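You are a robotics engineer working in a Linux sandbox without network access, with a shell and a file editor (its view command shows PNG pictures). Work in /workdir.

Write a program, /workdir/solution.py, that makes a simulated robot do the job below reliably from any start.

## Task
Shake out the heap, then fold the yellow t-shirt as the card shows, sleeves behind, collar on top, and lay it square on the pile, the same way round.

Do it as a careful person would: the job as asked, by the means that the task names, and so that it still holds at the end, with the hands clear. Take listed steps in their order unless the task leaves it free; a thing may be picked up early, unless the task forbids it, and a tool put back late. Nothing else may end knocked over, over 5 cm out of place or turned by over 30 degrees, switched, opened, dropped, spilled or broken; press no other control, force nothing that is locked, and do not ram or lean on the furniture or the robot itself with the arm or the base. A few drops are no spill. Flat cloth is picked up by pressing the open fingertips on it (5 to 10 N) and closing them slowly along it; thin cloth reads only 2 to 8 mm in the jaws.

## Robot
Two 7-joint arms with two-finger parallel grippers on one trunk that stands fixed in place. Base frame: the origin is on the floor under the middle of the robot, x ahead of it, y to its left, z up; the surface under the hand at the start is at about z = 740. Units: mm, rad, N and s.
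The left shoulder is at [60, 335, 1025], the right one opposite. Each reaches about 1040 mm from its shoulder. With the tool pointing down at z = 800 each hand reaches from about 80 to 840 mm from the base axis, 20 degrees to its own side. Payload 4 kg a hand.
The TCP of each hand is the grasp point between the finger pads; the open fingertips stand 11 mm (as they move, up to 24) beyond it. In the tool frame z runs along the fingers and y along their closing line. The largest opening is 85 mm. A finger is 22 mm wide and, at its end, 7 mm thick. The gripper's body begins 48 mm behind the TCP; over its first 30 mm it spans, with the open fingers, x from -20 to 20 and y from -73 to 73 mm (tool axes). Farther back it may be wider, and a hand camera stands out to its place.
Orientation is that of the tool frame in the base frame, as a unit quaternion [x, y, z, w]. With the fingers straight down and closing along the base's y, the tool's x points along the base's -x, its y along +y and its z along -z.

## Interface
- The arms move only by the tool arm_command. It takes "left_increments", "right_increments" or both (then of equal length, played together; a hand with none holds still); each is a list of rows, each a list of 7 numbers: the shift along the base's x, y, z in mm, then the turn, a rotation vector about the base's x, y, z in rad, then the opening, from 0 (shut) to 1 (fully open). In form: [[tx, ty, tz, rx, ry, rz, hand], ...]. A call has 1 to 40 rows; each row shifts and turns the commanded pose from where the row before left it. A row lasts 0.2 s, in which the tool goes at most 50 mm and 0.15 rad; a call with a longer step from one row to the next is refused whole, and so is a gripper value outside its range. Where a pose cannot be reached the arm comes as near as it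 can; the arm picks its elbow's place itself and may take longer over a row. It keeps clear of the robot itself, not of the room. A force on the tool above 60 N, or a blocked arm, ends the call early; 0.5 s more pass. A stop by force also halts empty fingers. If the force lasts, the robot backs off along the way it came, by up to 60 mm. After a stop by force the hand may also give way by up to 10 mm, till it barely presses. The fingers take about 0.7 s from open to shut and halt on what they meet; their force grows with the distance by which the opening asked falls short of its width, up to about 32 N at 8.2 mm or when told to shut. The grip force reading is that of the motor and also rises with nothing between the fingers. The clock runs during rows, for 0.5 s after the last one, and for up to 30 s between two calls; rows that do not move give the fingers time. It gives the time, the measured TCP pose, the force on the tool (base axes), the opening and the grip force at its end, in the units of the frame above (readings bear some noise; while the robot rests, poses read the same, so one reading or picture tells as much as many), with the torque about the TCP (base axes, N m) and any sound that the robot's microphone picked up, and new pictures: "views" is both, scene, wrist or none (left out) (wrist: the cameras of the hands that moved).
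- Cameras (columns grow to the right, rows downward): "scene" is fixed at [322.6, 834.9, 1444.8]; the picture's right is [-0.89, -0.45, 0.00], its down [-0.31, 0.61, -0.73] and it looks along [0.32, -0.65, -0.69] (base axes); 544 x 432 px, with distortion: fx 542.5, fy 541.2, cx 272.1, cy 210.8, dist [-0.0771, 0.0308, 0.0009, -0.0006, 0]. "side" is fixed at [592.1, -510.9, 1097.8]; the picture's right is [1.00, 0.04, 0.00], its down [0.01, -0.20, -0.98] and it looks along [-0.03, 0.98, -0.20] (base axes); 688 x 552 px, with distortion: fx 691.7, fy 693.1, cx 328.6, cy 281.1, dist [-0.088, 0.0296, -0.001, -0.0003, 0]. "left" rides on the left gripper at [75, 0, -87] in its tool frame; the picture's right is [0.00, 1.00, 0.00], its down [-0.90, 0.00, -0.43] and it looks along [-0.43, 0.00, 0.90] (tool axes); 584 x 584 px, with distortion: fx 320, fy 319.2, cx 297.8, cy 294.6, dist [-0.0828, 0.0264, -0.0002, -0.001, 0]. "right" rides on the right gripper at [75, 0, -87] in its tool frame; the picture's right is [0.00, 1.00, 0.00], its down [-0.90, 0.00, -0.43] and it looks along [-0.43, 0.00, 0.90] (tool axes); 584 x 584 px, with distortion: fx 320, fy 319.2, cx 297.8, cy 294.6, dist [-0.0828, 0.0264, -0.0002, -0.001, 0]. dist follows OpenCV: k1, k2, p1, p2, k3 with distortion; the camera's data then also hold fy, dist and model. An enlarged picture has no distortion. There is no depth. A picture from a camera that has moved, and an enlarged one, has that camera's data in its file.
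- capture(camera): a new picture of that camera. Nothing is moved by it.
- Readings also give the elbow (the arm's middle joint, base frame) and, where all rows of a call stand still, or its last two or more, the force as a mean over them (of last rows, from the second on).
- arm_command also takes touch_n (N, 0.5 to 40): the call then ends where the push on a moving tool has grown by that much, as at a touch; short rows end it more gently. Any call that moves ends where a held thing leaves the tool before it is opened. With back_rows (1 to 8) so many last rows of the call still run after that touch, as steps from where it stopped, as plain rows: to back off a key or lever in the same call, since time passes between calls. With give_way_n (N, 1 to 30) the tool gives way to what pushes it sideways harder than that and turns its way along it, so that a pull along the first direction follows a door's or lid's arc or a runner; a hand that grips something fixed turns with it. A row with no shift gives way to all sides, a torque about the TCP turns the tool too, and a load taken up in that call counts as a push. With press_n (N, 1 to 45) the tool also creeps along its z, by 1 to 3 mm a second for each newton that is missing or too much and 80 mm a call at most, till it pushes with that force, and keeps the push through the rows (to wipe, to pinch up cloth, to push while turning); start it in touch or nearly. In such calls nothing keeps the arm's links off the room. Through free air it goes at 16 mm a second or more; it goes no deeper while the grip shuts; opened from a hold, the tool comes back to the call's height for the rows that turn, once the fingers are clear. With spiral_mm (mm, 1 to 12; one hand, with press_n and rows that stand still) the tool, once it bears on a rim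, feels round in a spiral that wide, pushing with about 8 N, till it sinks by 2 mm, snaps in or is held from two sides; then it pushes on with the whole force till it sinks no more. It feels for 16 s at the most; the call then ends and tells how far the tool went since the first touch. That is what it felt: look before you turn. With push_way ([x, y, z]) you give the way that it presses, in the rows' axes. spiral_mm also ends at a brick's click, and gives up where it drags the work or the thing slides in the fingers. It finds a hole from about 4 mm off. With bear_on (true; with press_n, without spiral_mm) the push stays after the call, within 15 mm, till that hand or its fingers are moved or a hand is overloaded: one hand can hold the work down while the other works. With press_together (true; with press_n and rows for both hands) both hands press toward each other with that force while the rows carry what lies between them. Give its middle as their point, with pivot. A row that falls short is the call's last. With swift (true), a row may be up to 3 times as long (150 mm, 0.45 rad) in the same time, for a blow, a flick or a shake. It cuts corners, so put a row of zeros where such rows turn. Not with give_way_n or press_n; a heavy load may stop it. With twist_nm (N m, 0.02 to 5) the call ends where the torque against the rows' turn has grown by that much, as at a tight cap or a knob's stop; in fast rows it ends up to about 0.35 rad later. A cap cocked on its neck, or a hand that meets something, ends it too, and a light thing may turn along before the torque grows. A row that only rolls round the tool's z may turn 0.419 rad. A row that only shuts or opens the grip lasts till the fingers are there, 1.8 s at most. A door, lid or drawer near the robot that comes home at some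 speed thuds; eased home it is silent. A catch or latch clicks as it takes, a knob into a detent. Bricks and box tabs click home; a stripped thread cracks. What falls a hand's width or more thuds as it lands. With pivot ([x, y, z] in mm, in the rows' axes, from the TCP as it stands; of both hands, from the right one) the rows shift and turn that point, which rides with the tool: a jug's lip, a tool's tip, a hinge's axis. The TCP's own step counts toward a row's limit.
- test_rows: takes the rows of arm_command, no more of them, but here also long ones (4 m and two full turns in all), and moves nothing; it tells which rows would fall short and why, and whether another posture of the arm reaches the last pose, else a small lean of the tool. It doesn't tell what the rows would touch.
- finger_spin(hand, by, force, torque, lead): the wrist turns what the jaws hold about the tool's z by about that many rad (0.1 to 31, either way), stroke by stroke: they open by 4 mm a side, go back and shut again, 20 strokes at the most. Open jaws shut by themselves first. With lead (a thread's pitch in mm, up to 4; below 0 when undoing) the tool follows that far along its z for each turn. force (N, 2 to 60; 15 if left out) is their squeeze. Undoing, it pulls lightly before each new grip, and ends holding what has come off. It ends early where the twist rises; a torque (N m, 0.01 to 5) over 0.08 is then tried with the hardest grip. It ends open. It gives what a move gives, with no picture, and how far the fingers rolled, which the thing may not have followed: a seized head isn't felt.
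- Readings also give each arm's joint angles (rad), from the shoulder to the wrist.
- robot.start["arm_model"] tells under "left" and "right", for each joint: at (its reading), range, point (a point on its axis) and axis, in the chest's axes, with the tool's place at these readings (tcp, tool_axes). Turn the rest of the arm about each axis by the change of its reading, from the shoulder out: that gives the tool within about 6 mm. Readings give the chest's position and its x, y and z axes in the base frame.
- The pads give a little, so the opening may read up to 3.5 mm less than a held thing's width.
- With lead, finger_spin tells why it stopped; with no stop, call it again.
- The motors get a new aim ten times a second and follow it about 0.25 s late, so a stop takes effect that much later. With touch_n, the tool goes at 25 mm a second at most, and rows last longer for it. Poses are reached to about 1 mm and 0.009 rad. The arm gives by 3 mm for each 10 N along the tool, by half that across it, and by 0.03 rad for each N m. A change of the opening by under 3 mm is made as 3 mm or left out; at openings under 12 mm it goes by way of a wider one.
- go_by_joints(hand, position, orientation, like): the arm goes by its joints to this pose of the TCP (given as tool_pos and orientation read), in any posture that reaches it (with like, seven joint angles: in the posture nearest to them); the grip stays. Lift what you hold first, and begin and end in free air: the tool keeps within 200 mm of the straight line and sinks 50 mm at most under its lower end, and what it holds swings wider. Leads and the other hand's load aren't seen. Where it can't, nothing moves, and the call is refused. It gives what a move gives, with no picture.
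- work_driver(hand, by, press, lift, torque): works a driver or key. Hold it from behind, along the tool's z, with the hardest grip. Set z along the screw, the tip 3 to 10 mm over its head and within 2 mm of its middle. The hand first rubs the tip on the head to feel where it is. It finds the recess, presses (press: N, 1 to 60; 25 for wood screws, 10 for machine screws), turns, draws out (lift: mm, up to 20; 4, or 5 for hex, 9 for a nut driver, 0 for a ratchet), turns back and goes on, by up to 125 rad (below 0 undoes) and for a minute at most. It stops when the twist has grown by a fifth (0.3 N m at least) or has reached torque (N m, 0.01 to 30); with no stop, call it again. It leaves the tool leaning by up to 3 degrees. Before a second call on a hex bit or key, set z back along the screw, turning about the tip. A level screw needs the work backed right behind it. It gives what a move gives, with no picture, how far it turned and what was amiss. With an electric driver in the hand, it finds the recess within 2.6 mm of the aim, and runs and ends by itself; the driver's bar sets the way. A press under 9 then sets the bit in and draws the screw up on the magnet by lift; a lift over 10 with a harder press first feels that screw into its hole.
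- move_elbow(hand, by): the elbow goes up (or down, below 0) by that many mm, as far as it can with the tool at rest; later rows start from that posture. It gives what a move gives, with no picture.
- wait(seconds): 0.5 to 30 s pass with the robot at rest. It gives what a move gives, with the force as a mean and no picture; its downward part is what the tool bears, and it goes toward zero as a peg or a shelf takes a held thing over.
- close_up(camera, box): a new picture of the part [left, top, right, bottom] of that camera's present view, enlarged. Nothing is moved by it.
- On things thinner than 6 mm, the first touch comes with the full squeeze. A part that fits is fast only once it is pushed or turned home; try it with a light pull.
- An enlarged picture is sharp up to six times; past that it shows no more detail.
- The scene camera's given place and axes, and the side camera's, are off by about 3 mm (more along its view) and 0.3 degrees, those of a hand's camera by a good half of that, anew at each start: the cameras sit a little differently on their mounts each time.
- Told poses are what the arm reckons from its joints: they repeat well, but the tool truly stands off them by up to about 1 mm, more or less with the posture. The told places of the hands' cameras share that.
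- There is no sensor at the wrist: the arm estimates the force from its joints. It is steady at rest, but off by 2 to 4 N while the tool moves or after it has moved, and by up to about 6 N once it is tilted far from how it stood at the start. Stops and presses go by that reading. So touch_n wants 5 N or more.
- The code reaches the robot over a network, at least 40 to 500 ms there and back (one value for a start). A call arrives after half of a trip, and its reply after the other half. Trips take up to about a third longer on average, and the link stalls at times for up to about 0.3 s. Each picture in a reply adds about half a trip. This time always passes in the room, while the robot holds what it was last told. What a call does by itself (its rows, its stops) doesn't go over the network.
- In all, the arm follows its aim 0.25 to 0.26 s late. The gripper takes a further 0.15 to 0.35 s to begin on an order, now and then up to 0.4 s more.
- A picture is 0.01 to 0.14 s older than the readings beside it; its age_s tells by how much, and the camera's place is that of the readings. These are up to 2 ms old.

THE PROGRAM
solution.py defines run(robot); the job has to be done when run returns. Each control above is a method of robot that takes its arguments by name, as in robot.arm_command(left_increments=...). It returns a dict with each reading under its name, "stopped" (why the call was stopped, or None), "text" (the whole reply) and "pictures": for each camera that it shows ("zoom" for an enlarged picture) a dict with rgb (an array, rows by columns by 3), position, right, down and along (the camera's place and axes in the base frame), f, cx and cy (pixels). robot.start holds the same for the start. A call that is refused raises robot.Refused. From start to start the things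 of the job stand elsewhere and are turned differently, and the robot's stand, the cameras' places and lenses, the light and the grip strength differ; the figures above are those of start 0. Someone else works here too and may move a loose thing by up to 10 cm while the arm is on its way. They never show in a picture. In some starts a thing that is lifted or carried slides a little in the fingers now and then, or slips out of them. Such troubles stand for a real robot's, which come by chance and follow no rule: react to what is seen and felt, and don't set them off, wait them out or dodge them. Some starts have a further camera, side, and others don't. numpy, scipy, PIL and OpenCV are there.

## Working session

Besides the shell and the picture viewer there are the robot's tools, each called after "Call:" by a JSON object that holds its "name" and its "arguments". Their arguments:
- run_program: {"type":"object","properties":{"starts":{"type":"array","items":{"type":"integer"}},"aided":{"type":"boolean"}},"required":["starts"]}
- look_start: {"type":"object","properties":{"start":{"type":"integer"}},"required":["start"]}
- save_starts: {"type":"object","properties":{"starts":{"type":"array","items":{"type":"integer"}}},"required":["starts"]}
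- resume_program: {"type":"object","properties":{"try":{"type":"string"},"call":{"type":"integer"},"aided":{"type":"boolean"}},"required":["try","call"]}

Start 0 reads:
time_s: 0.0
left_tool_pos: [454.9, 508.2, 1073.4]
left_orientation: [0.0, 1.0, 0.0, 0.0]
left_wrist_force: [0.0, 0.0, 0.0]
left_ft_torque: [0.0, 0.0, 0.0]
left_grip_width: 85.1
left_grip_force: 0.0
left_joint angles: [0.017, 0.319, 0.63, 1.436, -0.187, 1.445, -2.529]
left_elbow: [196.2, 334.1, 1423.0]
right_tool_pos: [375.0, 30.6, 1055.6]
right_orientation: [0.0, 1.0, 0.0, 0.0]
right_wrist_force: [0.0, 0.0, 0.0]
right_ft_torque: [0.0, 0.0, 0.0]
right_grip_width: 85.1
right_grip_force: 0.0
right_joint angles: [0.859, 0.41, 0.014, 1.306, -0.005, 1.426, 2.295]
right_elbow: [174.0, -206.0, 1411.0]
chest position: [0.1, -0.1, 1024.9]
chest axes: [[1.0, -0.0002, 0.0], [0.0002, 1.0, 0.0], [0.0, 0.0, 1.0]]
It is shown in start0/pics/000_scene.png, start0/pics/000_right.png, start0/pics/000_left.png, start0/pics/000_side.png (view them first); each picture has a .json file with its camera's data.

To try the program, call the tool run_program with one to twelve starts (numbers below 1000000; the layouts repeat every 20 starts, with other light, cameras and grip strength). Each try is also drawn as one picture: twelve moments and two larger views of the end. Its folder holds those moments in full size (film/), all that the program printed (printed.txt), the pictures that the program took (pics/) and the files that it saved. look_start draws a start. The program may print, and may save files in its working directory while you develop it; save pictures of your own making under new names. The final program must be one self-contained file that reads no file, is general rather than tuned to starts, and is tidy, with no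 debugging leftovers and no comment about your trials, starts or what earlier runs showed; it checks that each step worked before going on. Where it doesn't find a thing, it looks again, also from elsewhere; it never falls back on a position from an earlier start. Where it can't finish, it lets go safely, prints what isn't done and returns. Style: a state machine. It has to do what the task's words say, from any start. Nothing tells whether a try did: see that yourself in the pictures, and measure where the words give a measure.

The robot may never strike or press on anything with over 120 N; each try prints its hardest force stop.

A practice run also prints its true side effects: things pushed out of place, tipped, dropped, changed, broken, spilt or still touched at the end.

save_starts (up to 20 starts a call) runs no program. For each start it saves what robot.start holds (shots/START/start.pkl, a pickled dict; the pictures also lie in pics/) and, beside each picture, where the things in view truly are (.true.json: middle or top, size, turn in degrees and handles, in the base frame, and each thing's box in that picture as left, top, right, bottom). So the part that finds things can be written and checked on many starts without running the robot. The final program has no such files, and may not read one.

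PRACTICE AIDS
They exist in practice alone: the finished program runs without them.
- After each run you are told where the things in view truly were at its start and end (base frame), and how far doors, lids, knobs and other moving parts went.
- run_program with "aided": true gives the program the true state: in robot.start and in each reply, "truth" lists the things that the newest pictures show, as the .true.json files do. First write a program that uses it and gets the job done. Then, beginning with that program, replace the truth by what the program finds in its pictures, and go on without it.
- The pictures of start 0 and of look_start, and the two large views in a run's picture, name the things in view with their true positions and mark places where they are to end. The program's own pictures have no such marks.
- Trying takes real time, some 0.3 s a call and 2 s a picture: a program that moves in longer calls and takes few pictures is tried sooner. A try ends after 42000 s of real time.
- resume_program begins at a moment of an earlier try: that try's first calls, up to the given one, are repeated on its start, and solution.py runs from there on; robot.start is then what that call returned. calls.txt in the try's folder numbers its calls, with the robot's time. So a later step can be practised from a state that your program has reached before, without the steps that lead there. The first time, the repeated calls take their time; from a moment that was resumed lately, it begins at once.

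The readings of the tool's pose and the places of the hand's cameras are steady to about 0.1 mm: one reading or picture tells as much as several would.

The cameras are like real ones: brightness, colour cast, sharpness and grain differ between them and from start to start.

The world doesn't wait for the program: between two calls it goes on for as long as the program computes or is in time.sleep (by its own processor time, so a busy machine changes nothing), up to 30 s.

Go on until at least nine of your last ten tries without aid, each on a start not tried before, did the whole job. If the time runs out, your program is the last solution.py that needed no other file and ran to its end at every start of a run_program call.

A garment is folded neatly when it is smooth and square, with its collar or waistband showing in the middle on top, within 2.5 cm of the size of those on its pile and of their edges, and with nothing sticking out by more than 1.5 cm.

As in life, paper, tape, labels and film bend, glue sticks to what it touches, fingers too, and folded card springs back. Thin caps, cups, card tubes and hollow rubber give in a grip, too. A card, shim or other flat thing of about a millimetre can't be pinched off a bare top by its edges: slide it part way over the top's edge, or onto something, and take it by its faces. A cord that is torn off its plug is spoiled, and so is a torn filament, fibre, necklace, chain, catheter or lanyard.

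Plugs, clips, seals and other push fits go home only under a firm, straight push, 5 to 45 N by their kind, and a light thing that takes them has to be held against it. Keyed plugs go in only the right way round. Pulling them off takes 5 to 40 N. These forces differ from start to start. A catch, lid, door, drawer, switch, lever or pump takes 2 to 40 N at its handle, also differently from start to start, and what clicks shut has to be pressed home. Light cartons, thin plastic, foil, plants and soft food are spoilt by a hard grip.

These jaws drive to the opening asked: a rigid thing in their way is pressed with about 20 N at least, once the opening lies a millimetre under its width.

```bash
cd /workdir; ls -laR . | head -60; nproc; free -g; python3 -c "import numpy, scipy, cv2, PIL; print(numpy.__version__, scipy.__version__, cv2.__version__, PIL.__version__)"; python3 --version; pip list 2>/dev/null
```

```text
.:
total 16
drwxr-xr-x  4 agent agent 4096 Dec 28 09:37 .
drwxr-xr-x 22 root  root  4096 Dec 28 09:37 ..
drwxr-xr-x  2 agent agent 4096 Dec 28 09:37 pics
drwxr-xr-x  3 agent agent 4096 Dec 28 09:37 start0

./pics:
total 8
drwxr-xr-x 2 agent agent 4096 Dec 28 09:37 .
drwxr-xr-x 4 agent agent 4096 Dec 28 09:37 ..

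./start0:
total 12
drwxr-xr-x 3 agent agent 4096 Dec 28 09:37 .
drwxr-xr-x 4 agent agent 4096 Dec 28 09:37 ..
drwxr-xr-x 2 agent agent 4096 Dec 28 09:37 pics

./start0/pics:
total 1488
drwxr-xr-x 2 agent agent   4096 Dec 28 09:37 .
drwxr-xr-x 3 agent agent   4096 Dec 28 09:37 ..
-rw-r--r-- 1 agent agent    270 Jan  1  1970 000_left.json
-rw-r--r-- 1 agent agent 366960 Jan  1  1970 000_left.png
-rw-r--r-- 1 agent agent    269 Jan  1  1970 000_right.json
-rw-r--r-- 1 agent agent 394703 Jan  1  1970 000_right.png
-rw-r--r-- 1 agent agent    274 Jan  1  1970 000_scene.json
-rw-r--r-- 1 agent agent 314940 Jan  1  1970 000_scene.png
-rw-r--r-- 1 agent agent    270 Jan  1  1970 000_side.json
-rw-r--r-- 1 agent agent 415219 Jan  1  1970 000_side.png
2
               total        used        free      shared  buff/cache   available
Mem:               3           0           3           0           0           3
Swap:              0           0           0
2.3.5 1.16.1 4.12.0 12.3.0
Python 3.13.15
```

View /workdir/start0/pics/000_scene.png

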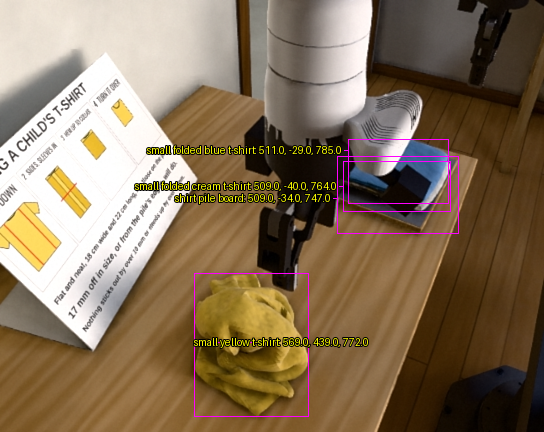

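View /workdir/start0/pics/000_right.png

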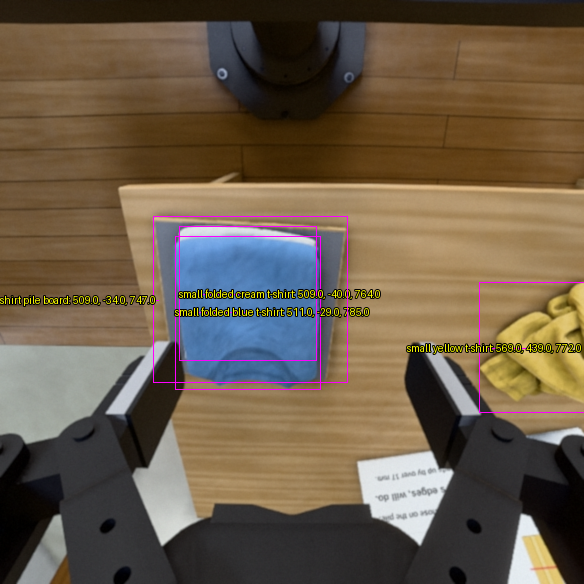

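View /workdir/start0/pics/000_left.png

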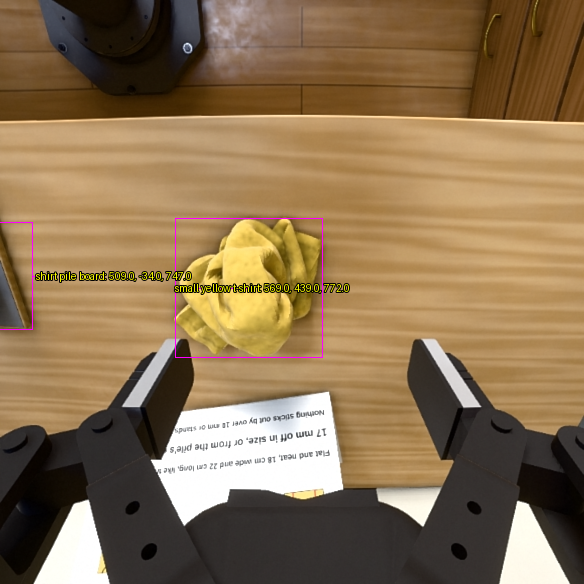

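View /workdir/start0/pics/000_side.png

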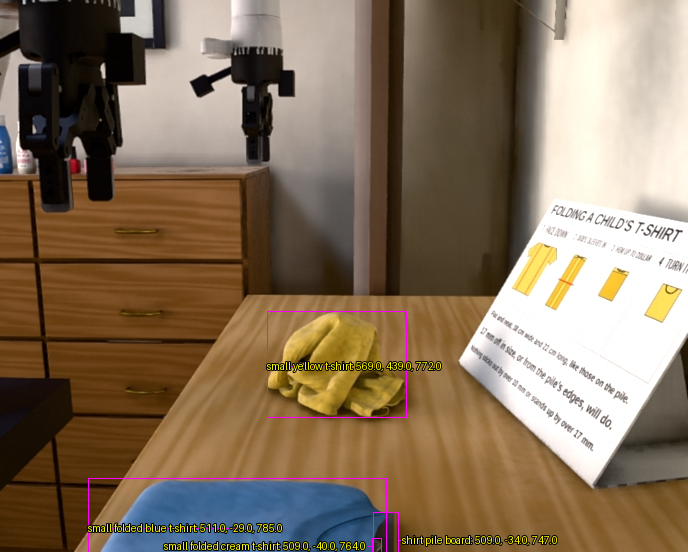

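Call:
{"name": "save_starts", "arguments": {"starts": [0,1,2,3,4,5,6,7,8,9,10,11,12,13,14,15,16,17,18,19]}}

```text
shots/0: start.pkl, pics/000_scene.true.json, pics/000_right.true.json, pics/000_left.true.json, pics/000_side.true.json
shots/1: start.pkl, pics/000_scene.true.json, pics/000_right.true.json, pics/000_left.true.json, pics/000_side.true.json
shots/2: start.pkl, pics/000_scene.true.json, pics/000_right.true.json, pics/000_left.true.json, pics/000_side.true.json
shots/3: start.pkl, pics/000_scene.true.json, pics/000_right.true.json, pics/000_left.true.json, pics/000_side.true.json
shots/4: start.pkl, pics/000_scene.true.json, pics/000_right.true.json, pics/000_left.true.json, pics/000_side.true.json
shots/5: start.pkl, pics/000_scene.true.json, pics/000_right.true.json, pics/000_left.true.json, pics/000_side.true.json
shots/6: start.pkl, pics/000_scene.true.json, pics/000_right.true.json, pics/000_left.true.json, pics/000_side.true.json
shots/7: start.pkl, pics/000_scene.true.json, pics/000_right.true.json, pics/000_left.true.json, pics/000_side.true.json
shots/8: start.pkl, pics/000_scene.true.json, pics/000_right.true.json, pics/000_left.true.json, pics/000_side.true.json
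shots/9: start.pkl, pics/000_scene.true.json, pics/000_right.true.json, pics/000_left.true.json, pics/000_side.true.json
shots/10: start.pkl, pics/000_scene.true.json, pics/000_right.true.json, pics/000_left.true.json, pics/000_side.true.json
shots/11: start.pkl, pics/000_scene.true.json, pics/000_right.true.json, pics/000_left.true.json, pics/000_side.true.json
shots/12: start.pkl, pics/000_scene.true.json, pics/000_right.true.json, pics/000_left.true.json, pics/000_side.true.json
shots/13: start.pkl, pics/000_scene.true.json, pics/000_right.true.json, pics/000_left.true.json, pics/000_side.true.json
shots/14: start.pkl, pics/000_scene.true.json, pics/000_right.true.json, pics/000_left.true.json, pics/000_side.true.json
shots/15: start.pkl, pics/000_scene.true.json, pics/000_right.true.json, pics/000_left.true.json, pics/000_side.true.json
shots/16: start.pkl, pics/000_scene.true.json, pics/000_right.true.json, pics/000_left.true.json, pics/000_side.true.json
shots/17: start.pkl, pics/000_scene.true.json, pics/000_right.true.json, pics/000_left.true.json, pics/000_side.true.json
shots/18: start.pkl, pics/000_scene.true.json, pics/000_right.true.json, pics/000_left.true.json, pics/000_side.true.json
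shots/19: start.pkl, pics/000_scene.true.json, pics/000_right.true.json, pics/000_left.true.json, pics/000_side.true.json
```

```bash
cd /workdir; cat start0/pics/*.json; ls shots shots/0 shots/0/pics; which gcc g++ cc clang; python3 -c "import numba" ; python3 -c "import torch"; python3 -c "import mujoco"; python3 -c "import matplotlib"; python3 -c "import skimage"; python3 -c "import sklearn"
```

```text
{"position": [379.6, 508.0, 1160.7], "right": [0.0008, 1.0, 0.0014], "down": [0.9026, -0.0013, 0.4305], "along": [0.4305, 0.001, -0.9026], "f": 320.0, "cx": 297.8, "cy": 294.6, "fy": 319.2, "dist": [-0.0828, 0.0264, -0.0002, -0.001, 0], "model": "radial", "age_s": 0.03}{"position": [299.3, 30.6, 1143.1], "right": [0.0015, 1.0, 0.001], "down": [0.9026, -0.0018, 0.4304], "along": [0.4304, 0.0002, -0.9026], "f": 320.0, "cx": 297.8, "cy": 294.6, "fy": 319.2, "dist": [-0.0828, 0.0264, -0.0002, -0.001, 0], "model": "radial", "age_s": 0.04}{"position": [322.6, 834.9, 1444.8], "right": [-0.8946, -0.447, 0.0], "down": [-0.307, 0.6145, -0.7268], "along": [0.3248, -0.6501, -0.6869], "f": 542.5, "cx": 272.1, "cy": 210.8, "fy": 541.2, "dist": [-0.0771, 0.0308, 0.0009, -0.0006, 0], "model": "radial", "age_s": 0.056}{"position": [592.1, -510.9, 1097.8], "right": [0.9994, 0.0354, 0.0], "down": [0.007, -0.196, -0.9806], "along": [-0.0347, 0.98, -0.1962], "f": 691.7, "cx": 328.6, "cy": 281.1, "fy": 693.1, "dist": [-0.088, 0.0296, -0.001, -0.0003, 0], "model": "radial", "age_s": 0.085}shots:
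0
1
10
11
12
13
14
15
16
17
18
19
2
3
4
5
6
7
8
9

shots/0:
pics
start.pkl

shots/0/pics:
000_left.json
000_left.png
000_left.true.json
000_right.json
000_right.png
000_right.true.json
000_scene.json
000_scene.png
000_scene.true.json
000_side.json
000_side.png
000_side.true.jsonwhich: no gcc in (/usr/local/sbin:/usr/local/bin:/usr/sbin:/usr/bin:/sbin:/bin)
which: no g++ in (/usr/local/sbin:/usr/local/bin:/usr/sbin:/usr/bin:/sbin:/bin)
which: no cc in (/usr/local/sbin:/usr/local/bin:/usr/sbin:/usr/bin:/sbin:/bin)
which: no clang in (/usr/local/sbin:/usr/local/bin:/usr/sbin:/usr/bin:/sbin:/bin)
Traceback (most recent call last):
  File "<string>", line 1, in <module>
    import numba
ModuleNotFoundError: No module named 'numba'
Traceback (most recent call last):
  File "<string>", line 1, in <module>
    import torch
ModuleNotFoundError: No module named 'torch'
Traceback (most recent call last):
  File "<string>", line 1, in <module>
    import matplotlib
ModuleNotFoundError: No module named 'matplotlib'
Traceback (most recent call last):
  File "<string>", line 1, in <module>
    import skimage
ModuleNotFoundError: No module named 'skimage'
Traceback (most recent call last):
  File "<string>", line 1, in <module>
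    import sklearn
ModuleNotFoundError: No module named 'sklearn'
```

```bash
cd /workdir; cat shots/0/pics/000_scene.true.json; echo; python3 -c "
import pickle
d=pickle.load(open('shots/0/start.pkl','rb'))
for k,v in d.items():
    if k=='pictures':
        for c,p in v.items(): print(c,{a:(b if a!='rgb' else b.shape) for a,b in p.items()})
    else: print(k,':',v)
"
python3 - <<'E'
import json,pickle
for s in range(20):
    d=pickle.load(open(f'/workdir/shots/{s}/start.pkl','rb'))
    print(s,d['left_tool_pos'],d['right_tool_pos'],d['pictures']['scene']['position'],d['pictures']['side']['position'], d.get('chest position'))
    seen={}
    for c in ['scene','left','right','side']:
        t=json.load(open(f'/workdir/shots/{s}/pics/000_{c}.true.json'))
        for o in (t if isinstance(t,list) else t.get('things',t)):
            seen[o['name']]={k:v for k,v in o.items() if k not in('name','box')}
    for k,v in seen.items(): print('   ',k,v)
E
```

```text
{"time_s": 0.0, "things": [{"name": "small yellow t-shirt", "centre": [569.0, 439.0, 772.0], "corners": [[668.0, 395.0, 742.0], [499.0, 539.0, 744.0], [468.0, 490.0, 744.0], [617.0, 322.0, 748.0]], "top_z": 851.0, "own_corners": [[490.0, 434.0, 741.0], [562.0, 443.0, 741.0], [618.0, 341.0, 741.0], [514.0, 516.0, 741.0]], "lies_open": 0.2, "neck": [653.0, 417.0, 745.0], "box": [194, 273, 308, 416]}, {"name": "small folded blue t-shirt", "centre": [511.0, -29.0, 785.0], "size": [189.0, 229.0, 21.0], "yaw": -92.0, "tilt": 0, "foot_top_z": [775.0, 796.0], "box": [348, 139, 448, 203]}, {"name": "small folded cream t-shirt", "centre": [509.0, -40.0, 764.0], "size": [189.0, 229.0, 21.0], "yaw": -95.0, "tilt": 0, "foot_top_z": [752.0, 776.0], "box": [343, 161, 450, 211]}, {"name": "shirt pile board", "centre": [509.0, -34.0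, 747.0], "size": [240.0, 240.0, 14.0], "yaw": -93.0, "tilt": 0, "foot_top_z": [740.0, 754.0], "box": [337, 156, 458, 233]}]}
stopped : None
text : time_s: 0.0
left_tool_pos: [454.9, 508.2, 1073.4]
left_orientation: [0.0, 1.0, 0.0, 0.0]
left_wrist_force: [0.0, 0.0, 0.0]
left_ft_torque: [0.0, 0.0, 0.0]
left_grip_width: 85.1
left_grip_force: 0.0
left_joint angles: [0.017, 0.319, 0.63, 1.436, -0.187, 1.445, -2.529]
left_elbow: [196.2, 334.1, 1423.0]
right_tool_pos: [375.0, 30.6, 1055.6]
right_orientation: [0.0, 1.0, 0.0, 0.0]
right_wrist_force: [0.0, 0.0, 0.0]
right_ft_torque: [0.0, 0.0, 0.0]
right_grip_width: 85.1
right_grip_force: 0.0
right_joint angles: [0.859, 0.41, 0.014, 1.306, -0.005, 1.426, 2.295]
right_elbow: [174.0, -206.0, 1411.0]
chest position: [0.1, -0.1, 1024.9]
chest axes: [[1.0, -0.0002, 0.0], [0.0002, 1.0, 0.0], [0.0, 0.0, 1.0]]
time_s : 0.0
left_tool_pos : [454.9, 508.2, 1073.4]
left_orientation : [0.0, 1.0, 0.0, 0.0]
left_wrist_force : [0.0, 0.0, 0.0]
left_ft_torque : [0.0, 0.0, 0.0]
left_grip_width : 85.1
left_grip_force : 0.0
left_joint angles : [0.017, 0.319, 0.63, 1.436, -0.187, 1.445, -2.529]
left_elbow : [196.2, 334.1, 1423.0]
right_tool_pos : [375.0, 30.6, 1055.6]
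right_orientation : [0.0, 1.0, 0.0, 0.0]
right_wrist_force : [0.0, 0.0, 0.0]
right_ft_torque : [0.0, 0.0, 0.0]
right_grip_width : 85.1
right_grip_force : 0.0
right_joint angles : [0.859, 0.41, 0.014, 1.306, -0.005, 1.426, 2.295]
right_elbow : [174.0, -206.0, 1411.0]
chest position : [0.1, -0.1, 1024.9]
chest axes : [[1.0, -0.0002, 0.0], [0.0002, 1.0, 0.0], [0.0, 0.0, 1.0]]
scene {'position': array([ 322.6,  834.9, 1444.8]), 'right': array([-0.8946, -0.447 ,  0.    ]), 'down': array([-0.307 ,  0.6145, -0.7268]), 'along': array([ 0.3248, -0.6501, -0.6869]), 'f': 542.5, 'cx': 272.1, 'cy': 210.8, 'fy': 541.2, 'dist': array([-0.0771,  0.0308,  0.0009, -0.0006,  0.    ]), 'model': 'radial', 'age_s': 0.056, 'rgb': (432, 544, 3)}
right {'position': array([ 299.3,   30.6, 1143.1]), 'right': array([0.0015, 1.    , 0.001 ]), 'down': array([ 0.9026, -0.0018,  0.4304]), 'along': array([ 4.304e-01,  2.000e-04, -9.026e-01]), 'f': 320.0, 'cx': 297.8, 'cy': 294.6, 'fy': 319.2, 'dist': array([-0.0828,  0.0264, -0.0002, -0.001 ,  0.    ]), 'model': 'radial', 'age_s': 0.04, 'rgb': (584, 584, 3)}
left {'position': array([ 379.6,  508. , 1160.7]), 'right': array([8.0e-04, 1.0e+00, 1.4e-03]), 'down': array([ 0.9026, -0.0013,  0.4305]), 'along': array([ 0.4305,  0.001 , -0.9026]), 'f': 320.0, 'cx': 297.8, 'cy': 294.6, 'fy': 319.2, 'dist': array([-0.0828,  0.0264, -0.0002, -0.001 ,  0.    ]), 'model': 'radial', 'age_s': 0.03, 'rgb': (584, 584, 3)}
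side {'position': array([ 592.1, -510.9, 1097.8]), 'right': array([0.9994, 0.0354, 0.    ]), 'down': array([ 0.007 , -0.196 , -0.9806]), 'along': array([-0.0347,  0.98  , -0.1962]), 'f': 691.7, 'cx': 328.6, 'cy': 281.1, 'fy': 693.1, 'dist': array([-0.088 ,  0.0296, -0.001 , -0.0003,  0.    ]), 'model': 'radial', 'age_s': 0.085, 'rgb': (552, 688, 3)}
arm_model : {'left': {'at': [0.01676, 0.3187, 0.63006, 1.43693, -0.18692, 1.44601, -2.52951], 'range': [[-3.05433, 3.05433], [-2.19911, 2.19911], [-3.05433, 3.05433], [0.03491, 2.53073], [-3.05433, 3.05433], [-2.04204, 2.04204], [-3.05433, 3.05433]], 'point': [[60.0, 330.0, -128.4], [60.1, 335.4, 0.0], [126.1, 340.6, 199.8], [195.5, 334.3, 398.4], [368.2, 448.0, 371.4], [454.3, 508.3, 358.2], [454.4, 508.2, 190.8]], 'axis': [[0.0, 0.0, -1.0], [0.0168, 0.9999, 0.0], [0.3132, -0.0053, 0.9497], [-0.5459, 0.8173, 0.1846], [0.812, 0.5704, -0.1241], [-0.5748, 0.8183, 0.0002], [0.0002, 0.0004, -1.0]], 'slides': [False, False, False, False, False, False, False], 'tcp': [454.5, 508.3, 48.7], 'tool_axes': [[-1.0, -0.0002, -0.0002], [-0.0002, 1.0, 0.0004], [0.0002, 0.0004, -1.0]]}, 'right': {'at': [0.85905, 0.41015, 0.01361, 1.30568, -0.00576, 1.42576, 2.29563], 'range': [[-3.05433, 3.05433], [-2.19911, 2.19911], [-3.05433, 3.05433], [0.03491, 2.53073], [-3.05433, 3.05433], [-2.04204, 2.04204], [-3.05433, 3.05433]], 'point': [[60.0, -330.0, -128.4], [64.1, -333.5, 0.0], [123.7, -274.2, 192.9], [173.7, -206.4, 385.8], [305.7, -47.8, 355.7], [375.1, 30.7, 340.4], [375.0, 30.9, 172.9]], 'axis': [[0.0, 0.0, 1.0], [-0.7572, 0.6532, 0.0], [-0.2605, -0.3019, -0.9171], [-0.7489, 0.6626, -0.0054], [-0.6563, -0.7406, 0.1445], [-0.7484, 0.6632, 0.0002], [0.0001, -0.0002, 1.0]], 'slides': [False, False, False, False, False, False, False], 'tcp': [375.0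, 30.9, 30.9], 'tool_axes': [[-1.0, 0.0002, 0.0001], [0.0002, 1.0, 0.0002], [-0.0001, 0.0002, -1.0]]}}
0 [454.9, 508.2, 1073.4] [375.0, 30.6, 1055.6] [ 322.6  834.9 1444.8] [ 592.1 -510.9 1097.8] [0.1, -0.1, 1024.9]
    small yellow t-shirt {'centre': [569.0, 439.0, 772.0], 'corners': [[668.0, 395.0, 742.0], [499.0, 539.0, 744.0], [468.0, 490.0, 744.0], [617.0, 322.0, 748.0]], 'top_z': 851.0, 'own_corners': [[490.0, 434.0, 741.0], [562.0, 443.0, 741.0], [618.0, 341.0, 741.0], [514.0, 516.0, 741.0]], 'lies_open': 0.2, 'neck': [653.0, 417.0, 745.0]}
    small folded blue t-shirt {'centre': [511.0, -29.0, 785.0], 'size': [189.0, 229.0, 21.0], 'yaw': -92.0, 'tilt': 0, 'foot_top_z': [775.0, 796.0]}
    small folded cream t-shirt {'centre': [509.0, -40.0, 764.0], 'size': [189.0, 229.0, 21.0], 'yaw': -95.0, 'tilt': 0, 'foot_top_z': [752.0, 776.0]}
    shirt pile board {'centre': [509.0, -34.0, 747.0], 'size': [240.0, 240.0, 14.0], 'yaw': -93.0, 'tilt': 0, 'foot_top_z': [740.0, 754.0]}
1 [352.3, 458.9, 1108.3] [375.1, 30.6, 1103.1] [ 503.9  821.9 1610. ] [-250.7 -500.4 1307.1] [-0.2, -0.0, 1025.0]
    small yellow t-shirt {'centre': [563.0, 421.0, 772.0], 'corners': [[664.0, 369.0, 744.0], [516.0, 538.0, 748.0], [465.0, 465.0, 742.0], [634.0, 321.0, 744.0]], 'top_z': 851.0, 'own_corners': [[642.0, 425.0, 741.0], [570.0, 416.0, 741.0], [514.0, 519.0, 741.0], [618.0, 344.0, 741.0]], 'lies_open': 0.2, 'neck': [479.0, 443.0, 745.0]}
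    small folded blue t-shirt {'centre': [505.0, -7.0, 785.0], 'size': [189.0, 229.0, 21.0], 'yaw': -79.0, 'tilt': 0, 'foot_top_z': [775.0, 796.0]}
    small folded cream t-shirt {'centre': [507.0, -9.0, 764.0], 'size': [189.0, 229.0, 21.0], 'yaw': -82.0, 'tilt': 0, 'foot_top_z': [752.0, 776.0]}
    shirt pile board {'centre': [505.0, -12.0, 747.0], 'size': [240.0, 240.0, 14.0], 'yaw': -80.0, 'tilt': 0, 'foot_top_z': [740.0, 754.0]}
2 [295.1, 455.9, 1050.5] [375.1, 30.3, 1108.7] [   9.4 1143.3 1653.2] [ 183.3 -464.5 1087.2] [-0.1, -0.0, 1024.9]
    small yellow t-shirt {'centre': [569.0, 439.0, 772.0], 'corners': [[668.0, 395.0, 742.0], [499.0, 539.0, 744.0], [468.0, 490.0, 744.0], [617.0, 322.0, 748.0]], 'top_z': 851.0, 'own_corners': [[490.0, 434.0, 741.0], [562.0, 443.0, 741.0], [618.0, 341.0, 741.0], [514.0, 516.0, 741.0]], 'lies_open': 0.2, 'neck': [653.0, 417.0, 745.0]}
    small folded blue t-shirt {'centre': [613.0, -4.0, 785.0], 'size': [189.0, 229.0, 21.0], 'yaw': -80.0, 'tilt': 0, 'foot_top_z': [775.0, 796.0]}
    small folded cream t-shirt {'centre': [615.0, -6.0, 764.0], 'size': [189.0, 229.0, 21.0], 'yaw': -83.0, 'tilt': 0, 'foot_top_z': [752.0, 776.0]}
    shirt pile board {'centre': [613.0, -9.0, 747.0], 'size': [240.0, 240.0, 14.0], 'yaw': -82.0, 'tilt': 0, 'foot_top_z': [740.0, 754.0]}
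3 [332.7, 485.9, 1036.8] [453.1, 75.1, 1031.5] [  61.3  -85.3 1480.6] [ 366.7 1171.1 1126. ] [0.2, 0.0, 1025.0]
    small yellow t-shirt {'centre': [569.0, 439.0, 772.0], 'corners': [[668.0, 395.0, 742.0], [499.0, 539.0, 744.0], [468.0, 490.0, 744.0], [617.0, 322.0, 748.0]], 'top_z': 851.0, 'own_corners': [[490.0, 434.0, 741.0], [562.0, 443.0, 741.0], [618.0, 341.0, 741.0], [514.0, 516.0, 741.0]], 'lies_open': 0.2, 'neck': [653.0, 417.0, 745.0]}
    small folded blue t-shirt {'centre': [615.0, -6.0, 785.0], 'size': [189.0, 229.0, 21.0], 'yaw': -107.0, 'tilt': 0, 'foot_top_z': [775.0, 796.0]}
    small folded cream t-shirt {'centre': [610.0, -13.0, 764.0], 'size': [189.0, 229.0, 21.0], 'yaw': -110.0, 'tilt': 0, 'foot_top_z': [752.0, 776.0]}
    shirt pile board {'centre': [612.0, -10.0, 747.0], 'size': [240.0, 240.0, 14.0], 'yaw': -108.0, 'tilt': 0, 'foot_top_z': [740.0, 754.0]}
4 [303.8, 450.5, 1103.8] [370.9, 63.6, 981.7] [ 128.1  617.3 1521.3] [ 281.6 -438.6 1184.8] [0.1, -0.1, 1024.8]
    small yellow t-shirt {'centre': [569.0, 439.0, 772.0], 'corners': [[667.0, 395.0, 742.0], [498.0, 539.0, 744.0], [468.0, 490.0, 744.0], [617.0, 322.0, 748.0]], 'top_z': 851.0, 'own_corners': [[490.0, 435.0, 741.0], [562.0, 444.0, 741.0], [618.0, 341.0, 741.0], [514.0, 516.0, 741.0]], 'lies_open': 0.2, 'neck': [653.0, 417.0, 745.0]}
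    small folded blue t-shirt {'centre': [536.0, -6.0, 785.0], 'size': [189.0, 229.0, 21.0], 'yaw': -97.0, 'tilt': 0, 'foot_top_z': [775.0, 796.0]}
    small folded cream t-shirt {'centre': [533.0, -21.0, 764.0], 'size': [189.0, 229.0, 21.0], 'yaw': -100.0, 'tilt': 0, 'foot_top_z': [752.0, 776.0]}
    shirt pile board {'centre': [534.0, -11.0, 747.0], 'size': [240.0, 240.0, 14.0], 'yaw': -99.0, 'tilt': 0, 'foot_top_z': [740.0, 754.0]}
5 [436.0, 469.3, 1084.5] [372.3, 53.9, 1047.8] [ 270.9  932.1 1398.4] [ 874.4 1065.9 1086.6] [-0.1, 0.0, 1024.9]
    small yellow t-shirt {'centre': [563.0, 421.0, 772.0], 'corners': [[664.0, 369.0, 744.0], [516.0, 538.0, 748.0], [465.0, 465.0, 742.0], [634.0, 321.0, 744.0]], 'top_z': 851.0, 'own_corners': [[642.0, 425.0, 741.0], [570.0, 416.0, 741.0], [514.0, 519.0, 741.0], [618.0, 344.0, 741.0]], 'lies_open': 0.2, 'neck': [479.0, 443.0, 745.0]}
    small folded blue t-shirt {'centre': [559.0, -3.0, 785.0], 'size': [189.0, 229.0, 21.0], 'yaw': -87.0, 'tilt': 0, 'foot_top_z': [775.0, 796.0]}
    small folded cream t-shirt {'centre': [559.0, -10.0, 764.0], 'size': [189.0, 229.0, 21.0], 'yaw': -90.0, 'tilt': 0, 'foot_top_z': [752.0, 776.0]}
    shirt pile board {'centre': [558.0, -8.0, 747.0], 'size': [240.0, 240.0, 14.0], 'yaw': -89.0, 'tilt': 0, 'foot_top_z': [740.0, 754.0]}
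6 [484.3, 503.8, 1047.2] [376.5, -0.1, 1084.8] [ 214.3 1170.  1619.8] [ 218.3 -484.4 1159. ] [0.0, 0.1, 1025.1]
    small yellow t-shirt {'centre': [563.0, 421.0, 772.0], 'corners': [[664.0, 369.0, 744.0], [516.0, 538.0, 748.0], [465.0, 465.0, 742.0], [634.0, 321.0, 744.0]], 'top_z': 851.0, 'own_corners': [[642.0, 425.0, 741.0], [570.0, 416.0, 741.0], [514.0, 519.0, 741.0], [618.0, 344.0, 741.0]], 'lies_open': 0.2, 'neck': [479.0, 443.0, 745.0]}
    small folded blue t-shirt {'centre': [596.0, -9.0, 785.0], 'size': [189.0, 229.0, 21.0], 'yaw': -73.0, 'tilt': 0, 'foot_top_z': [775.0, 796.0]}
    small folded cream t-shirt {'centre': [598.0, -12.0, 764.0], 'size': [189.0, 229.0, 21.0], 'yaw': -76.0, 'tilt': 0, 'foot_top_z': [752.0, 776.0]}
    shirt pile board {'centre': [596.0, -14.0, 747.0], 'size': [240.0, 240.0, 14.0], 'yaw': -74.0, 'tilt': 0, 'foot_top_z': [740.0, 754.0]}
7 [458.9, 596.0, 1029.9] [372.3, 53.1, 1021.9] [ 108.9   76.7 1621.9] [-407.6 -305.5 1237. ] [0.0, 0.1, 1024.8]
    small yellow t-shirt {'centre': [569.0, 439.0, 772.0], 'corners': [[668.0, 395.0, 742.0], [499.0, 539.0, 744.0], [468.0, 490.0, 744.0], [617.0, 322.0, 748.0]], 'top_z': 851.0, 'own_corners': [[490.0, 434.0, 741.0], [562.0, 443.0, 741.0], [618.0, 341.0, 741.0], [514.0, 516.0, 741.0]], 'lies_open': 0.2, 'neck': [653.0, 417.0, 745.0]}
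    small folded blue t-shirt {'centre': [606.0, -1.0, 785.0], 'size': [189.0, 229.0, 21.0], 'yaw': -66.0, 'tilt': 0, 'foot_top_z': [775.0, 796.0]}
    small folded cream t-shirt {'centre': [608.0, -10.0, 764.0], 'size': [189.0, 229.0, 21.0], 'yaw': -68.0, 'tilt': 0, 'foot_top_z': [752.0, 776.0]}
    shirt pile board {'centre': [607.0, -6.0, 747.0], 'size': [240.0, 240.0, 14.0], 'yaw': -67.0, 'tilt': 0, 'foot_top_z': [740.0, 754.0]}
8 [453.7, 600.7, 1082.9] [374.9, 30.0, 1017.3] [ 418.  1170.2 1747.8] [ 333.1 1085.5 1144.7] [0.1, -0.0, 1024.7]
    small yellow t-shirt {'centre': [569.0, 439.0, 772.0], 'corners': [[668.0, 395.0, 742.0], [499.0, 539.0, 744.0], [468.0, 490.0, 744.0], [617.0, 322.0, 748.0]], 'top_z': 851.0, 'own_corners': [[490.0, 434.0, 741.0], [562.0, 443.0, 741.0], [618.0, 341.0, 741.0], [514.0, 516.0, 741.0]], 'lies_open': 0.2, 'neck': [653.0, 417.0, 745.0]}
    small folded blue t-shirt {'centre': [575.0, -2.0, 785.0], 'size': [189.0, 229.0, 21.0], 'yaw': -99.0, 'tilt': 0, 'foot_top_z': [775.0, 796.0]}
    small folded cream t-shirt {'centre': [572.0, -15.0, 764.0], 'size': [189.0, 229.0, 21.0], 'yaw': -102.0, 'tilt': 0, 'foot_top_z': [752.0, 776.0]}
    shirt pile board {'centre': [573.0, -7.0, 747.0], 'size': [240.0, 240.0, 14.0], 'yaw': -100.0, 'tilt': 0, 'foot_top_z': [740.0, 754.0]}
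9 [348.3, 521.6, 1018.8] [373.7, 48.2, 1069.5] [-194.5 1092.  2031.1] [ -94.  1203.  1162.3] [0.1, 0.1, 1024.8]
    small yellow t-shirt {'centre': [563.0, 421.0, 772.0], 'corners': [[664.0, 369.0, 744.0], [516.0, 538.0, 748.0], [465.0, 465.0, 742.0], [634.0, 321.0, 744.0]], 'top_z': 851.0, 'own_corners': [[642.0, 425.0, 741.0], [570.0, 416.0, 741.0], [514.0, 519.0, 741.0], [618.0, 344.0, 741.0]], 'lies_open': 0.2, 'neck': [479.0, 443.0, 745.0]}
    small folded blue t-shirt {'centre': [626.0, -36.0, 785.0], 'size': [189.0, 229.0, 21.0], 'yaw': -87.0, 'tilt': 0, 'foot_top_z': [775.0, 796.0]}
    small folded cream t-shirt {'centre': [627.0, -44.0, 764.0], 'size': [189.0, 229.0, 21.0], 'yaw': -90.0, 'tilt': 0, 'foot_top_z': [752.0, 776.0]}
    shirt pile board {'centre': [625.0, -41.0, 747.0], 'size': [240.0, 240.0, 14.0], 'yaw': -88.0, 'tilt': 0, 'foot_top_z': [740.0, 754.0]}
10 [394.9, 543.3, 1029.5] [452.7, 79.4, 1025.3] [ 417.6  967.  1423.5] [ 917.5 -359.8 1251.2] [-0.1, 0.0, 1024.9]
    small yellow t-shirt {'centre': [563.0, 421.0, 772.0], 'corners': [[664.0, 369.0, 744.0], [516.0, 538.0, 748.0], [465.0, 465.0, 742.0], [634.0, 321.0, 744.0]], 'top_z': 851.0, 'own_corners': [[642.0, 425.0, 741.0], [570.0, 416.0, 741.0], [514.0, 519.0, 741.0], [618.0, 344.0, 741.0]], 'lies_open': 0.2, 'neck': [479.0, 443.0, 745.0]}
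    small folded blue t-shirt {'centre': [632.0, -5.0, 785.0], 'size': [189.0, 229.0, 21.0], 'yaw': -76.0, 'tilt': 0, 'foot_top_z': [775.0, 796.0]}
    small folded cream t-shirt {'centre': [634.0, -7.0, 764.0], 'size': [189.0, 229.0, 21.0], 'yaw': -78.0, 'tilt': 0, 'foot_top_z': [752.0, 776.0]}
    shirt pile board {'centre': [632.0, -10.0, 747.0], 'size': [240.0, 240.0, 14.0], 'yaw': -77.0, 'tilt': 0, 'foot_top_z': [740.0, 754.0]}
11 [500.0, 562.4, 1004.1] [454.7, 70.0, 1029.9] [  39.4  774.5 1357.2] [ 355.3 -764.5 1287.5] [-0.0, -0.1, 1024.9]
    small yellow t-shirt {'centre': [563.0, 421.0, 772.0], 'corners': [[664.0, 369.0, 744.0], [516.0, 538.0, 748.0], [465.0, 465.0, 742.0], [634.0, 321.0, 744.0]], 'top_z': 851.0, 'own_corners': [[642.0, 425.0, 741.0], [570.0, 416.0, 741.0], [514.0, 519.0, 741.0], [618.0, 344.0, 741.0]], 'lies_open': 0.2, 'neck': [479.0, 443.0, 745.0]}
    small folded blue t-shirt {'centre': [600.0, -15.0, 785.0], 'size': [189.0, 229.0, 21.0], 'yaw': -74.0, 'tilt': 0, 'foot_top_z': [775.0, 796.0]}
    small folded cream t-shirt {'centre': [602.0, -18.0, 764.0], 'size': [189.0, 229.0, 21.0], 'yaw': -77.0, 'tilt': 0, 'foot_top_z': [752.0, 776.0]}
    shirt pile board {'centre': [600.0, -20.0, 747.0], 'size': [240.0, 240.0, 14.0], 'yaw': -76.0, 'tilt': 0, 'foot_top_z': [740.0, 754.0]}
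    t-shirt folding card {'centre': [872.0, 411.0, 873.0], 'size': [420.0, 193.0, 265.0], 'yaw': -84.0, 'tilt': 0, 'foot_top_z': [740.0, 1005.0]}
12 [388.0, 492.6, 1112.3] [375.7, 22.6, 1073.0] [ -64.1 1058.8 1517.4] [ 340.8 -801.9 1390.1] [0.0, 0.1, 1025.0]
    small yellow t-shirt {'centre': [569.0, 439.0, 772.0], 'corners': [[668.0, 395.0, 742.0], [499.0, 539.0, 744.0], [468.0, 490.0, 744.0], [617.0, 322.0, 748.0]], 'top_z': 851.0, 'own_corners': [[490.0, 434.0, 741.0], [562.0, 443.0, 741.0], [618.0, 341.0, 741.0], [514.0, 516.0, 741.0]], 'lies_open': 0.2, 'neck': [653.0, 417.0, 745.0]}
    small folded blue t-shirt {'centre': [507.0, -3.0, 785.0], 'size': [189.0, 229.0, 21.0], 'yaw': -85.0, 'tilt': 0, 'foot_top_z': [775.0, 796.0]}
    small folded cream t-shirt {'centre': [509.0, -8.0, 764.0], 'size': [189.0, 229.0, 21.0], 'yaw': -88.0, 'tilt': 0, 'foot_top_z': [752.0, 776.0]}
    shirt pile board {'centre': [506.0, -8.0, 747.0], 'size': [240.0, 240.0, 14.0], 'yaw': -86.0, 'tilt': 0, 'foot_top_z': [740.0, 754.0]}
13 [420.6, 465.4, 1112.8] [375.6, 20.6, 1061.9] [ 381.8 -149.5 1609.4] [ -35.5 1278.6 1161.8] [-0.2, -0.1, 1024.9]
    small yellow t-shirt {'centre': [563.0, 421.0, 772.0], 'corners': [[664.0, 369.0, 744.0], [516.0, 538.0, 748.0], [465.0, 465.0, 742.0], [634.0, 321.0, 744.0]], 'top_z': 851.0, 'own_corners': [[642.0, 425.0, 741.0], [570.0, 416.0, 741.0], [514.0, 519.0, 741.0], [618.0, 344.0, 741.0]], 'lies_open': 0.2, 'neck': [479.0, 443.0, 745.0]}
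    small folded blue t-shirt {'centre': [526.0, -3.0, 785.0], 'size': [189.0, 229.0, 21.0], 'yaw': -75.0, 'tilt': 0, 'foot_top_z': [775.0, 796.0]}
    small folded cream t-shirt {'centre': [528.0, -5.0, 764.0], 'size': [189.0, 229.0, 21.0], 'yaw': -77.0, 'tilt': 0, 'foot_top_z': [752.0, 776.0]}
    shirt pile board {'centre': [526.0, -8.0, 747.0], 'size': [240.0, 240.0, 14.0], 'yaw': -76.0, 'tilt': 0, 'foot_top_z': [740.0, 754.0]}
14 [479.6, 595.1, 1039.4] [453.0, 78.1, 1058.8] [  41.   838.3 1376.4] [ 196.3 -400.9 1108.4] [-0.1, -0.0, 1024.7]
    small yellow t-shirt {'centre': [569.0, 439.0, 772.0], 'corners': [[667.0, 395.0, 742.0], [498.0, 539.0, 744.0], [468.0, 490.0, 744.0], [617.0, 322.0, 748.0]], 'top_z': 851.0, 'own_corners': [[490.0, 435.0, 741.0], [562.0, 444.0, 741.0], [618.0, 341.0, 741.0], [514.0, 516.0, 741.0]], 'lies_open': 0.2, 'neck': [653.0, 417.0, 745.0]}
    small folded blue t-shirt {'centre': [575.0, -8.0, 785.0], 'size': [189.0, 229.0, 21.0], 'yaw': -110.0, 'tilt': 0, 'foot_top_z': [775.0, 796.0]}
    small folded cream t-shirt {'centre': [569.0, -12.0, 764.0], 'size': [189.0, 229.0, 21.0], 'yaw': -113.0, 'tilt': 0, 'foot_top_z': [752.0, 776.0]}
    shirt pile board {'centre': [572.0, -12.0, 747.0], 'size': [240.0, 240.0, 14.0], 'yaw': -112.0, 'tilt': 0, 'foot_top_z': [740.0, 754.0]}
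15 [442.7, 501.8, 1053.5] [451.9, 85.3, 1031.8] [ 206.1 1013.5 1878.1] [  36.8 1001.4 1108.6] [-0.1, 0.1, 1024.7]
    small yellow t-shirt {'centre': [569.0, 439.0, 772.0], 'corners': [[668.0, 395.0, 742.0], [499.0, 539.0, 744.0], [468.0, 490.0, 744.0], [617.0, 322.0, 748.0]], 'top_z': 851.0, 'own_corners': [[490.0, 434.0, 741.0], [562.0, 443.0, 741.0], [618.0, 341.0, 741.0], [514.0, 516.0, 741.0]], 'lies_open': 0.2, 'neck': [653.0, 417.0, 745.0]}
    small folded blue t-shirt {'centre': [593.0, -19.0, 785.0], 'size': [189.0, 229.0, 21.0], 'yaw': -75.0, 'tilt': 0, 'foot_top_z': [775.0, 796.0]}
    small folded cream t-shirt {'centre': [595.0, -21.0, 764.0], 'size': [189.0, 229.0, 21.0], 'yaw': -78.0, 'tilt': 0, 'foot_top_z': [752.0, 776.0]}
    shirt pile board {'centre': [593.0, -24.0, 747.0], 'size': [240.0, 240.0, 14.0], 'yaw': -76.0, 'tilt': 0, 'foot_top_z': [740.0, 754.0]}
16 [511.4, 577.3, 1058.6] [375.4, 24.2, 1057.3] [ 424.1 -338.8 1410.6] [ 129.8  961.3 1083.7] [0.1, 0.1, 1024.8]
    small yellow t-shirt {'centre': [563.0, 421.0, 772.0], 'corners': [[664.0, 369.0, 744.0], [516.0, 538.0, 748.0], [465.0, 465.0, 742.0], [634.0, 321.0, 744.0]], 'top_z': 851.0, 'own_corners': [[642.0, 425.0, 741.0], [570.0, 416.0, 741.0], [514.0, 519.0, 741.0], [618.0, 344.0, 741.0]], 'lies_open': 0.2, 'neck': [479.0, 443.0, 745.0]}
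    small folded blue t-shirt {'centre': [594.0, -1.0, 785.0], 'size': [189.0, 229.0, 21.0], 'yaw': -98.0, 'tilt': 0, 'foot_top_z': [775.0, 796.0]}
    small folded cream t-shirt {'centre': [592.0, -15.0, 764.0], 'size': [189.0, 229.0, 21.0], 'yaw': -101.0, 'tilt': 0, 'foot_top_z': [752.0, 776.0]}
    shirt pile board {'centre': [593.0, -6.0, 747.0], 'size': [240.0, 240.0, 14.0], 'yaw': -99.0, 'tilt': 0, 'foot_top_z': [740.0, 754.0]}
17 [375.8, 525.5, 1076.9] [375.1, 28.2, 1056.3] [-116.5 1111.8 2045.5] [ 183.6  893.8 1256.6] [0.1, 0.1, 1024.9]
    small yellow t-shirt {'centre': [563.0, 421.0, 772.0], 'corners': [[664.0, 369.0, 744.0], [516.0, 538.0, 748.0], [465.0, 465.0, 742.0], [634.0, 321.0, 744.0]], 'top_z': 851.0, 'own_corners': [[642.0, 425.0, 741.0], [570.0, 416.0, 741.0], [514.0, 519.0, 741.0], [618.0, 344.0, 741.0]], 'lies_open': 0.2, 'neck': [479.0, 443.0, 745.0]}
    small folded blue t-shirt {'centre': [609.0, -15.0, 785.0], 'size': [189.0, 229.0, 21.0], 'yaw': -88.0, 'tilt': 0, 'foot_top_z': [775.0, 796.0]}
    small folded cream t-shirt {'centre': [609.0, -23.0, 764.0], 'size': [189.0, 229.0, 21.0], 'yaw': -90.0, 'tilt': 0, 'foot_top_z': [752.0, 776.0]}
    shirt pile board {'centre': [608.0, -20.0, 747.0], 'size': [240.0, 240.0, 14.0], 'yaw': -89.0, 'tilt': 0, 'foot_top_z': [740.0, 754.0]}
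18 [482.7, 576.3, 1008.8] [374.1, 38.0, 1068.2] [ 576.3 -276.2 1506.8] [  33.3  849.3 1200. ] [-0.1, -0.2, 1024.8]
    small yellow t-shirt {'centre': [563.0, 421.0, 772.0], 'corners': [[664.0, 369.0, 744.0], [516.0, 538.0, 748.0], [465.0, 465.0, 742.0], [634.0, 321.0, 744.0]], 'top_z': 851.0, 'own_corners': [[642.0, 425.0, 741.0], [570.0, 416.0, 741.0], [514.0, 519.0, 741.0], [618.0, 344.0, 741.0]], 'lies_open': 0.2, 'neck': [479.0, 443.0, 745.0]}
    small folded blue t-shirt {'centre': [607.0, -14.0, 785.0], 'size': [189.0, 229.0, 21.0], 'yaw': -83.0, 'tilt': 0, 'foot_top_z': [775.0, 796.0]}
    small folded cream t-shirt {'centre': [610.0, -18.0, 764.0], 'size': [189.0, 229.0, 21.0], 'yaw': -85.0, 'tilt': 0, 'foot_top_z': [752.0, 776.0]}
    shirt pile board {'centre': [607.0, -19.0, 747.0], 'size': [240.0, 240.0, 14.0], 'yaw': -84.0, 'tilt': 0, 'foot_top_z': [740.0, 754.0]}
19 [363.0, 556.4, 1092.3] [374.2, 42.0, 1052.5] [  17.  1105.7 1572.6] [ 566.  -443.4 1264.8] [-0.0, 0.1, 1024.6]
    small yellow t-shirt {'centre': [563.0, 421.0, 772.0], 'corners': [[664.0, 369.0, 744.0], [516.0, 538.0, 748.0], [465.0, 465.0, 742.0], [634.0, 321.0, 744.0]], 'top_z': 851.0, 'own_corners': [[642.0, 425.0, 741.0], [570.0, 416.0, 741.0], [514.0, 519.0, 741.0], [618.0, 344.0, 741.0]], 'lies_open': 0.2, 'neck': [479.0, 443.0, 745.0]}
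    small folded blue t-shirt {'centre': [552.0, -5.0, 785.0], 'size': [189.0, 229.0, 21.0], 'yaw': -97.0, 'tilt': 0, 'foot_top_z': [775.0, 796.0]}
    small folded cream t-shirt {'centre': [550.0, -20.0, 764.0], 'size': [189.0, 229.0, 21.0], 'yaw': -99.0, 'tilt': 0, 'foot_top_z': [752.0, 776.0]}
    shirt pile board {'centre': [550.0, -10.0, 747.0], 'size': [240.0, 240.0, 14.0], 'yaw': -98.0, 'tilt': 0, 'foot_top_z': [740.0, 754.0]}
```

```bash
cd /workdir; mkdir -p dev out; cat > dev/mont.py <<'E'
import cv2, numpy as np, sys
def montage(files, cols, w, out, labels=None):
    ims=[]
    for i,f in enumerate(files):
        im=cv2.imread(f) if isinstance(f,str) else f
        im=cv2.resize(im,(w,int(im.shape[0]*w/im.shape[1])),interpolation=cv2.INTER_AREA if im.shape[1]>w else cv2.INTER_CUBIC)
        lab=labels[i] if labels else (f.split('/')[-1] if isinstance(f,str) else str(i))
        cv2.putText(im,lab,(3,14),cv2.FONT_HERSHEY_SIMPLEX,0.45,(0,0,0),3);cv2.putText(im,lab,(3,14),cv2.FONT_HERSHEY_SIMPLEX,0.45,(255,255,255),1)
        ims.append(im)
    h=max(i.shape[0] for i in ims)
    rows=(len(ims)+cols-1)//cols
    M=np.zeros((rows*h,cols*w,3),np.uint8)
    for i,im in enumerate(ims):
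        M[(i//cols)*h:(i//cols)*h+im.shape[0],(i%cols)*w:(i%cols+1)*w]=im
    cv2.imwrite(out,M)
if __name__=='__main__':
    montage(sys.argv[4:],int(sys.argv[2]),int(sys.argv[3]),sys.argv[1])
E
python3 - <<'E'
import sys; sys.path.insert(0,'dev')
from mont import montage
for c in ['scene','side','left','right']:
    montage([f'shots/{s}/pics/000_{c}.png' for s in range(20)],5,380,f'out/m_{c}.png',[str(s) for s in range(20)])
E
```

```text
(no output)
```

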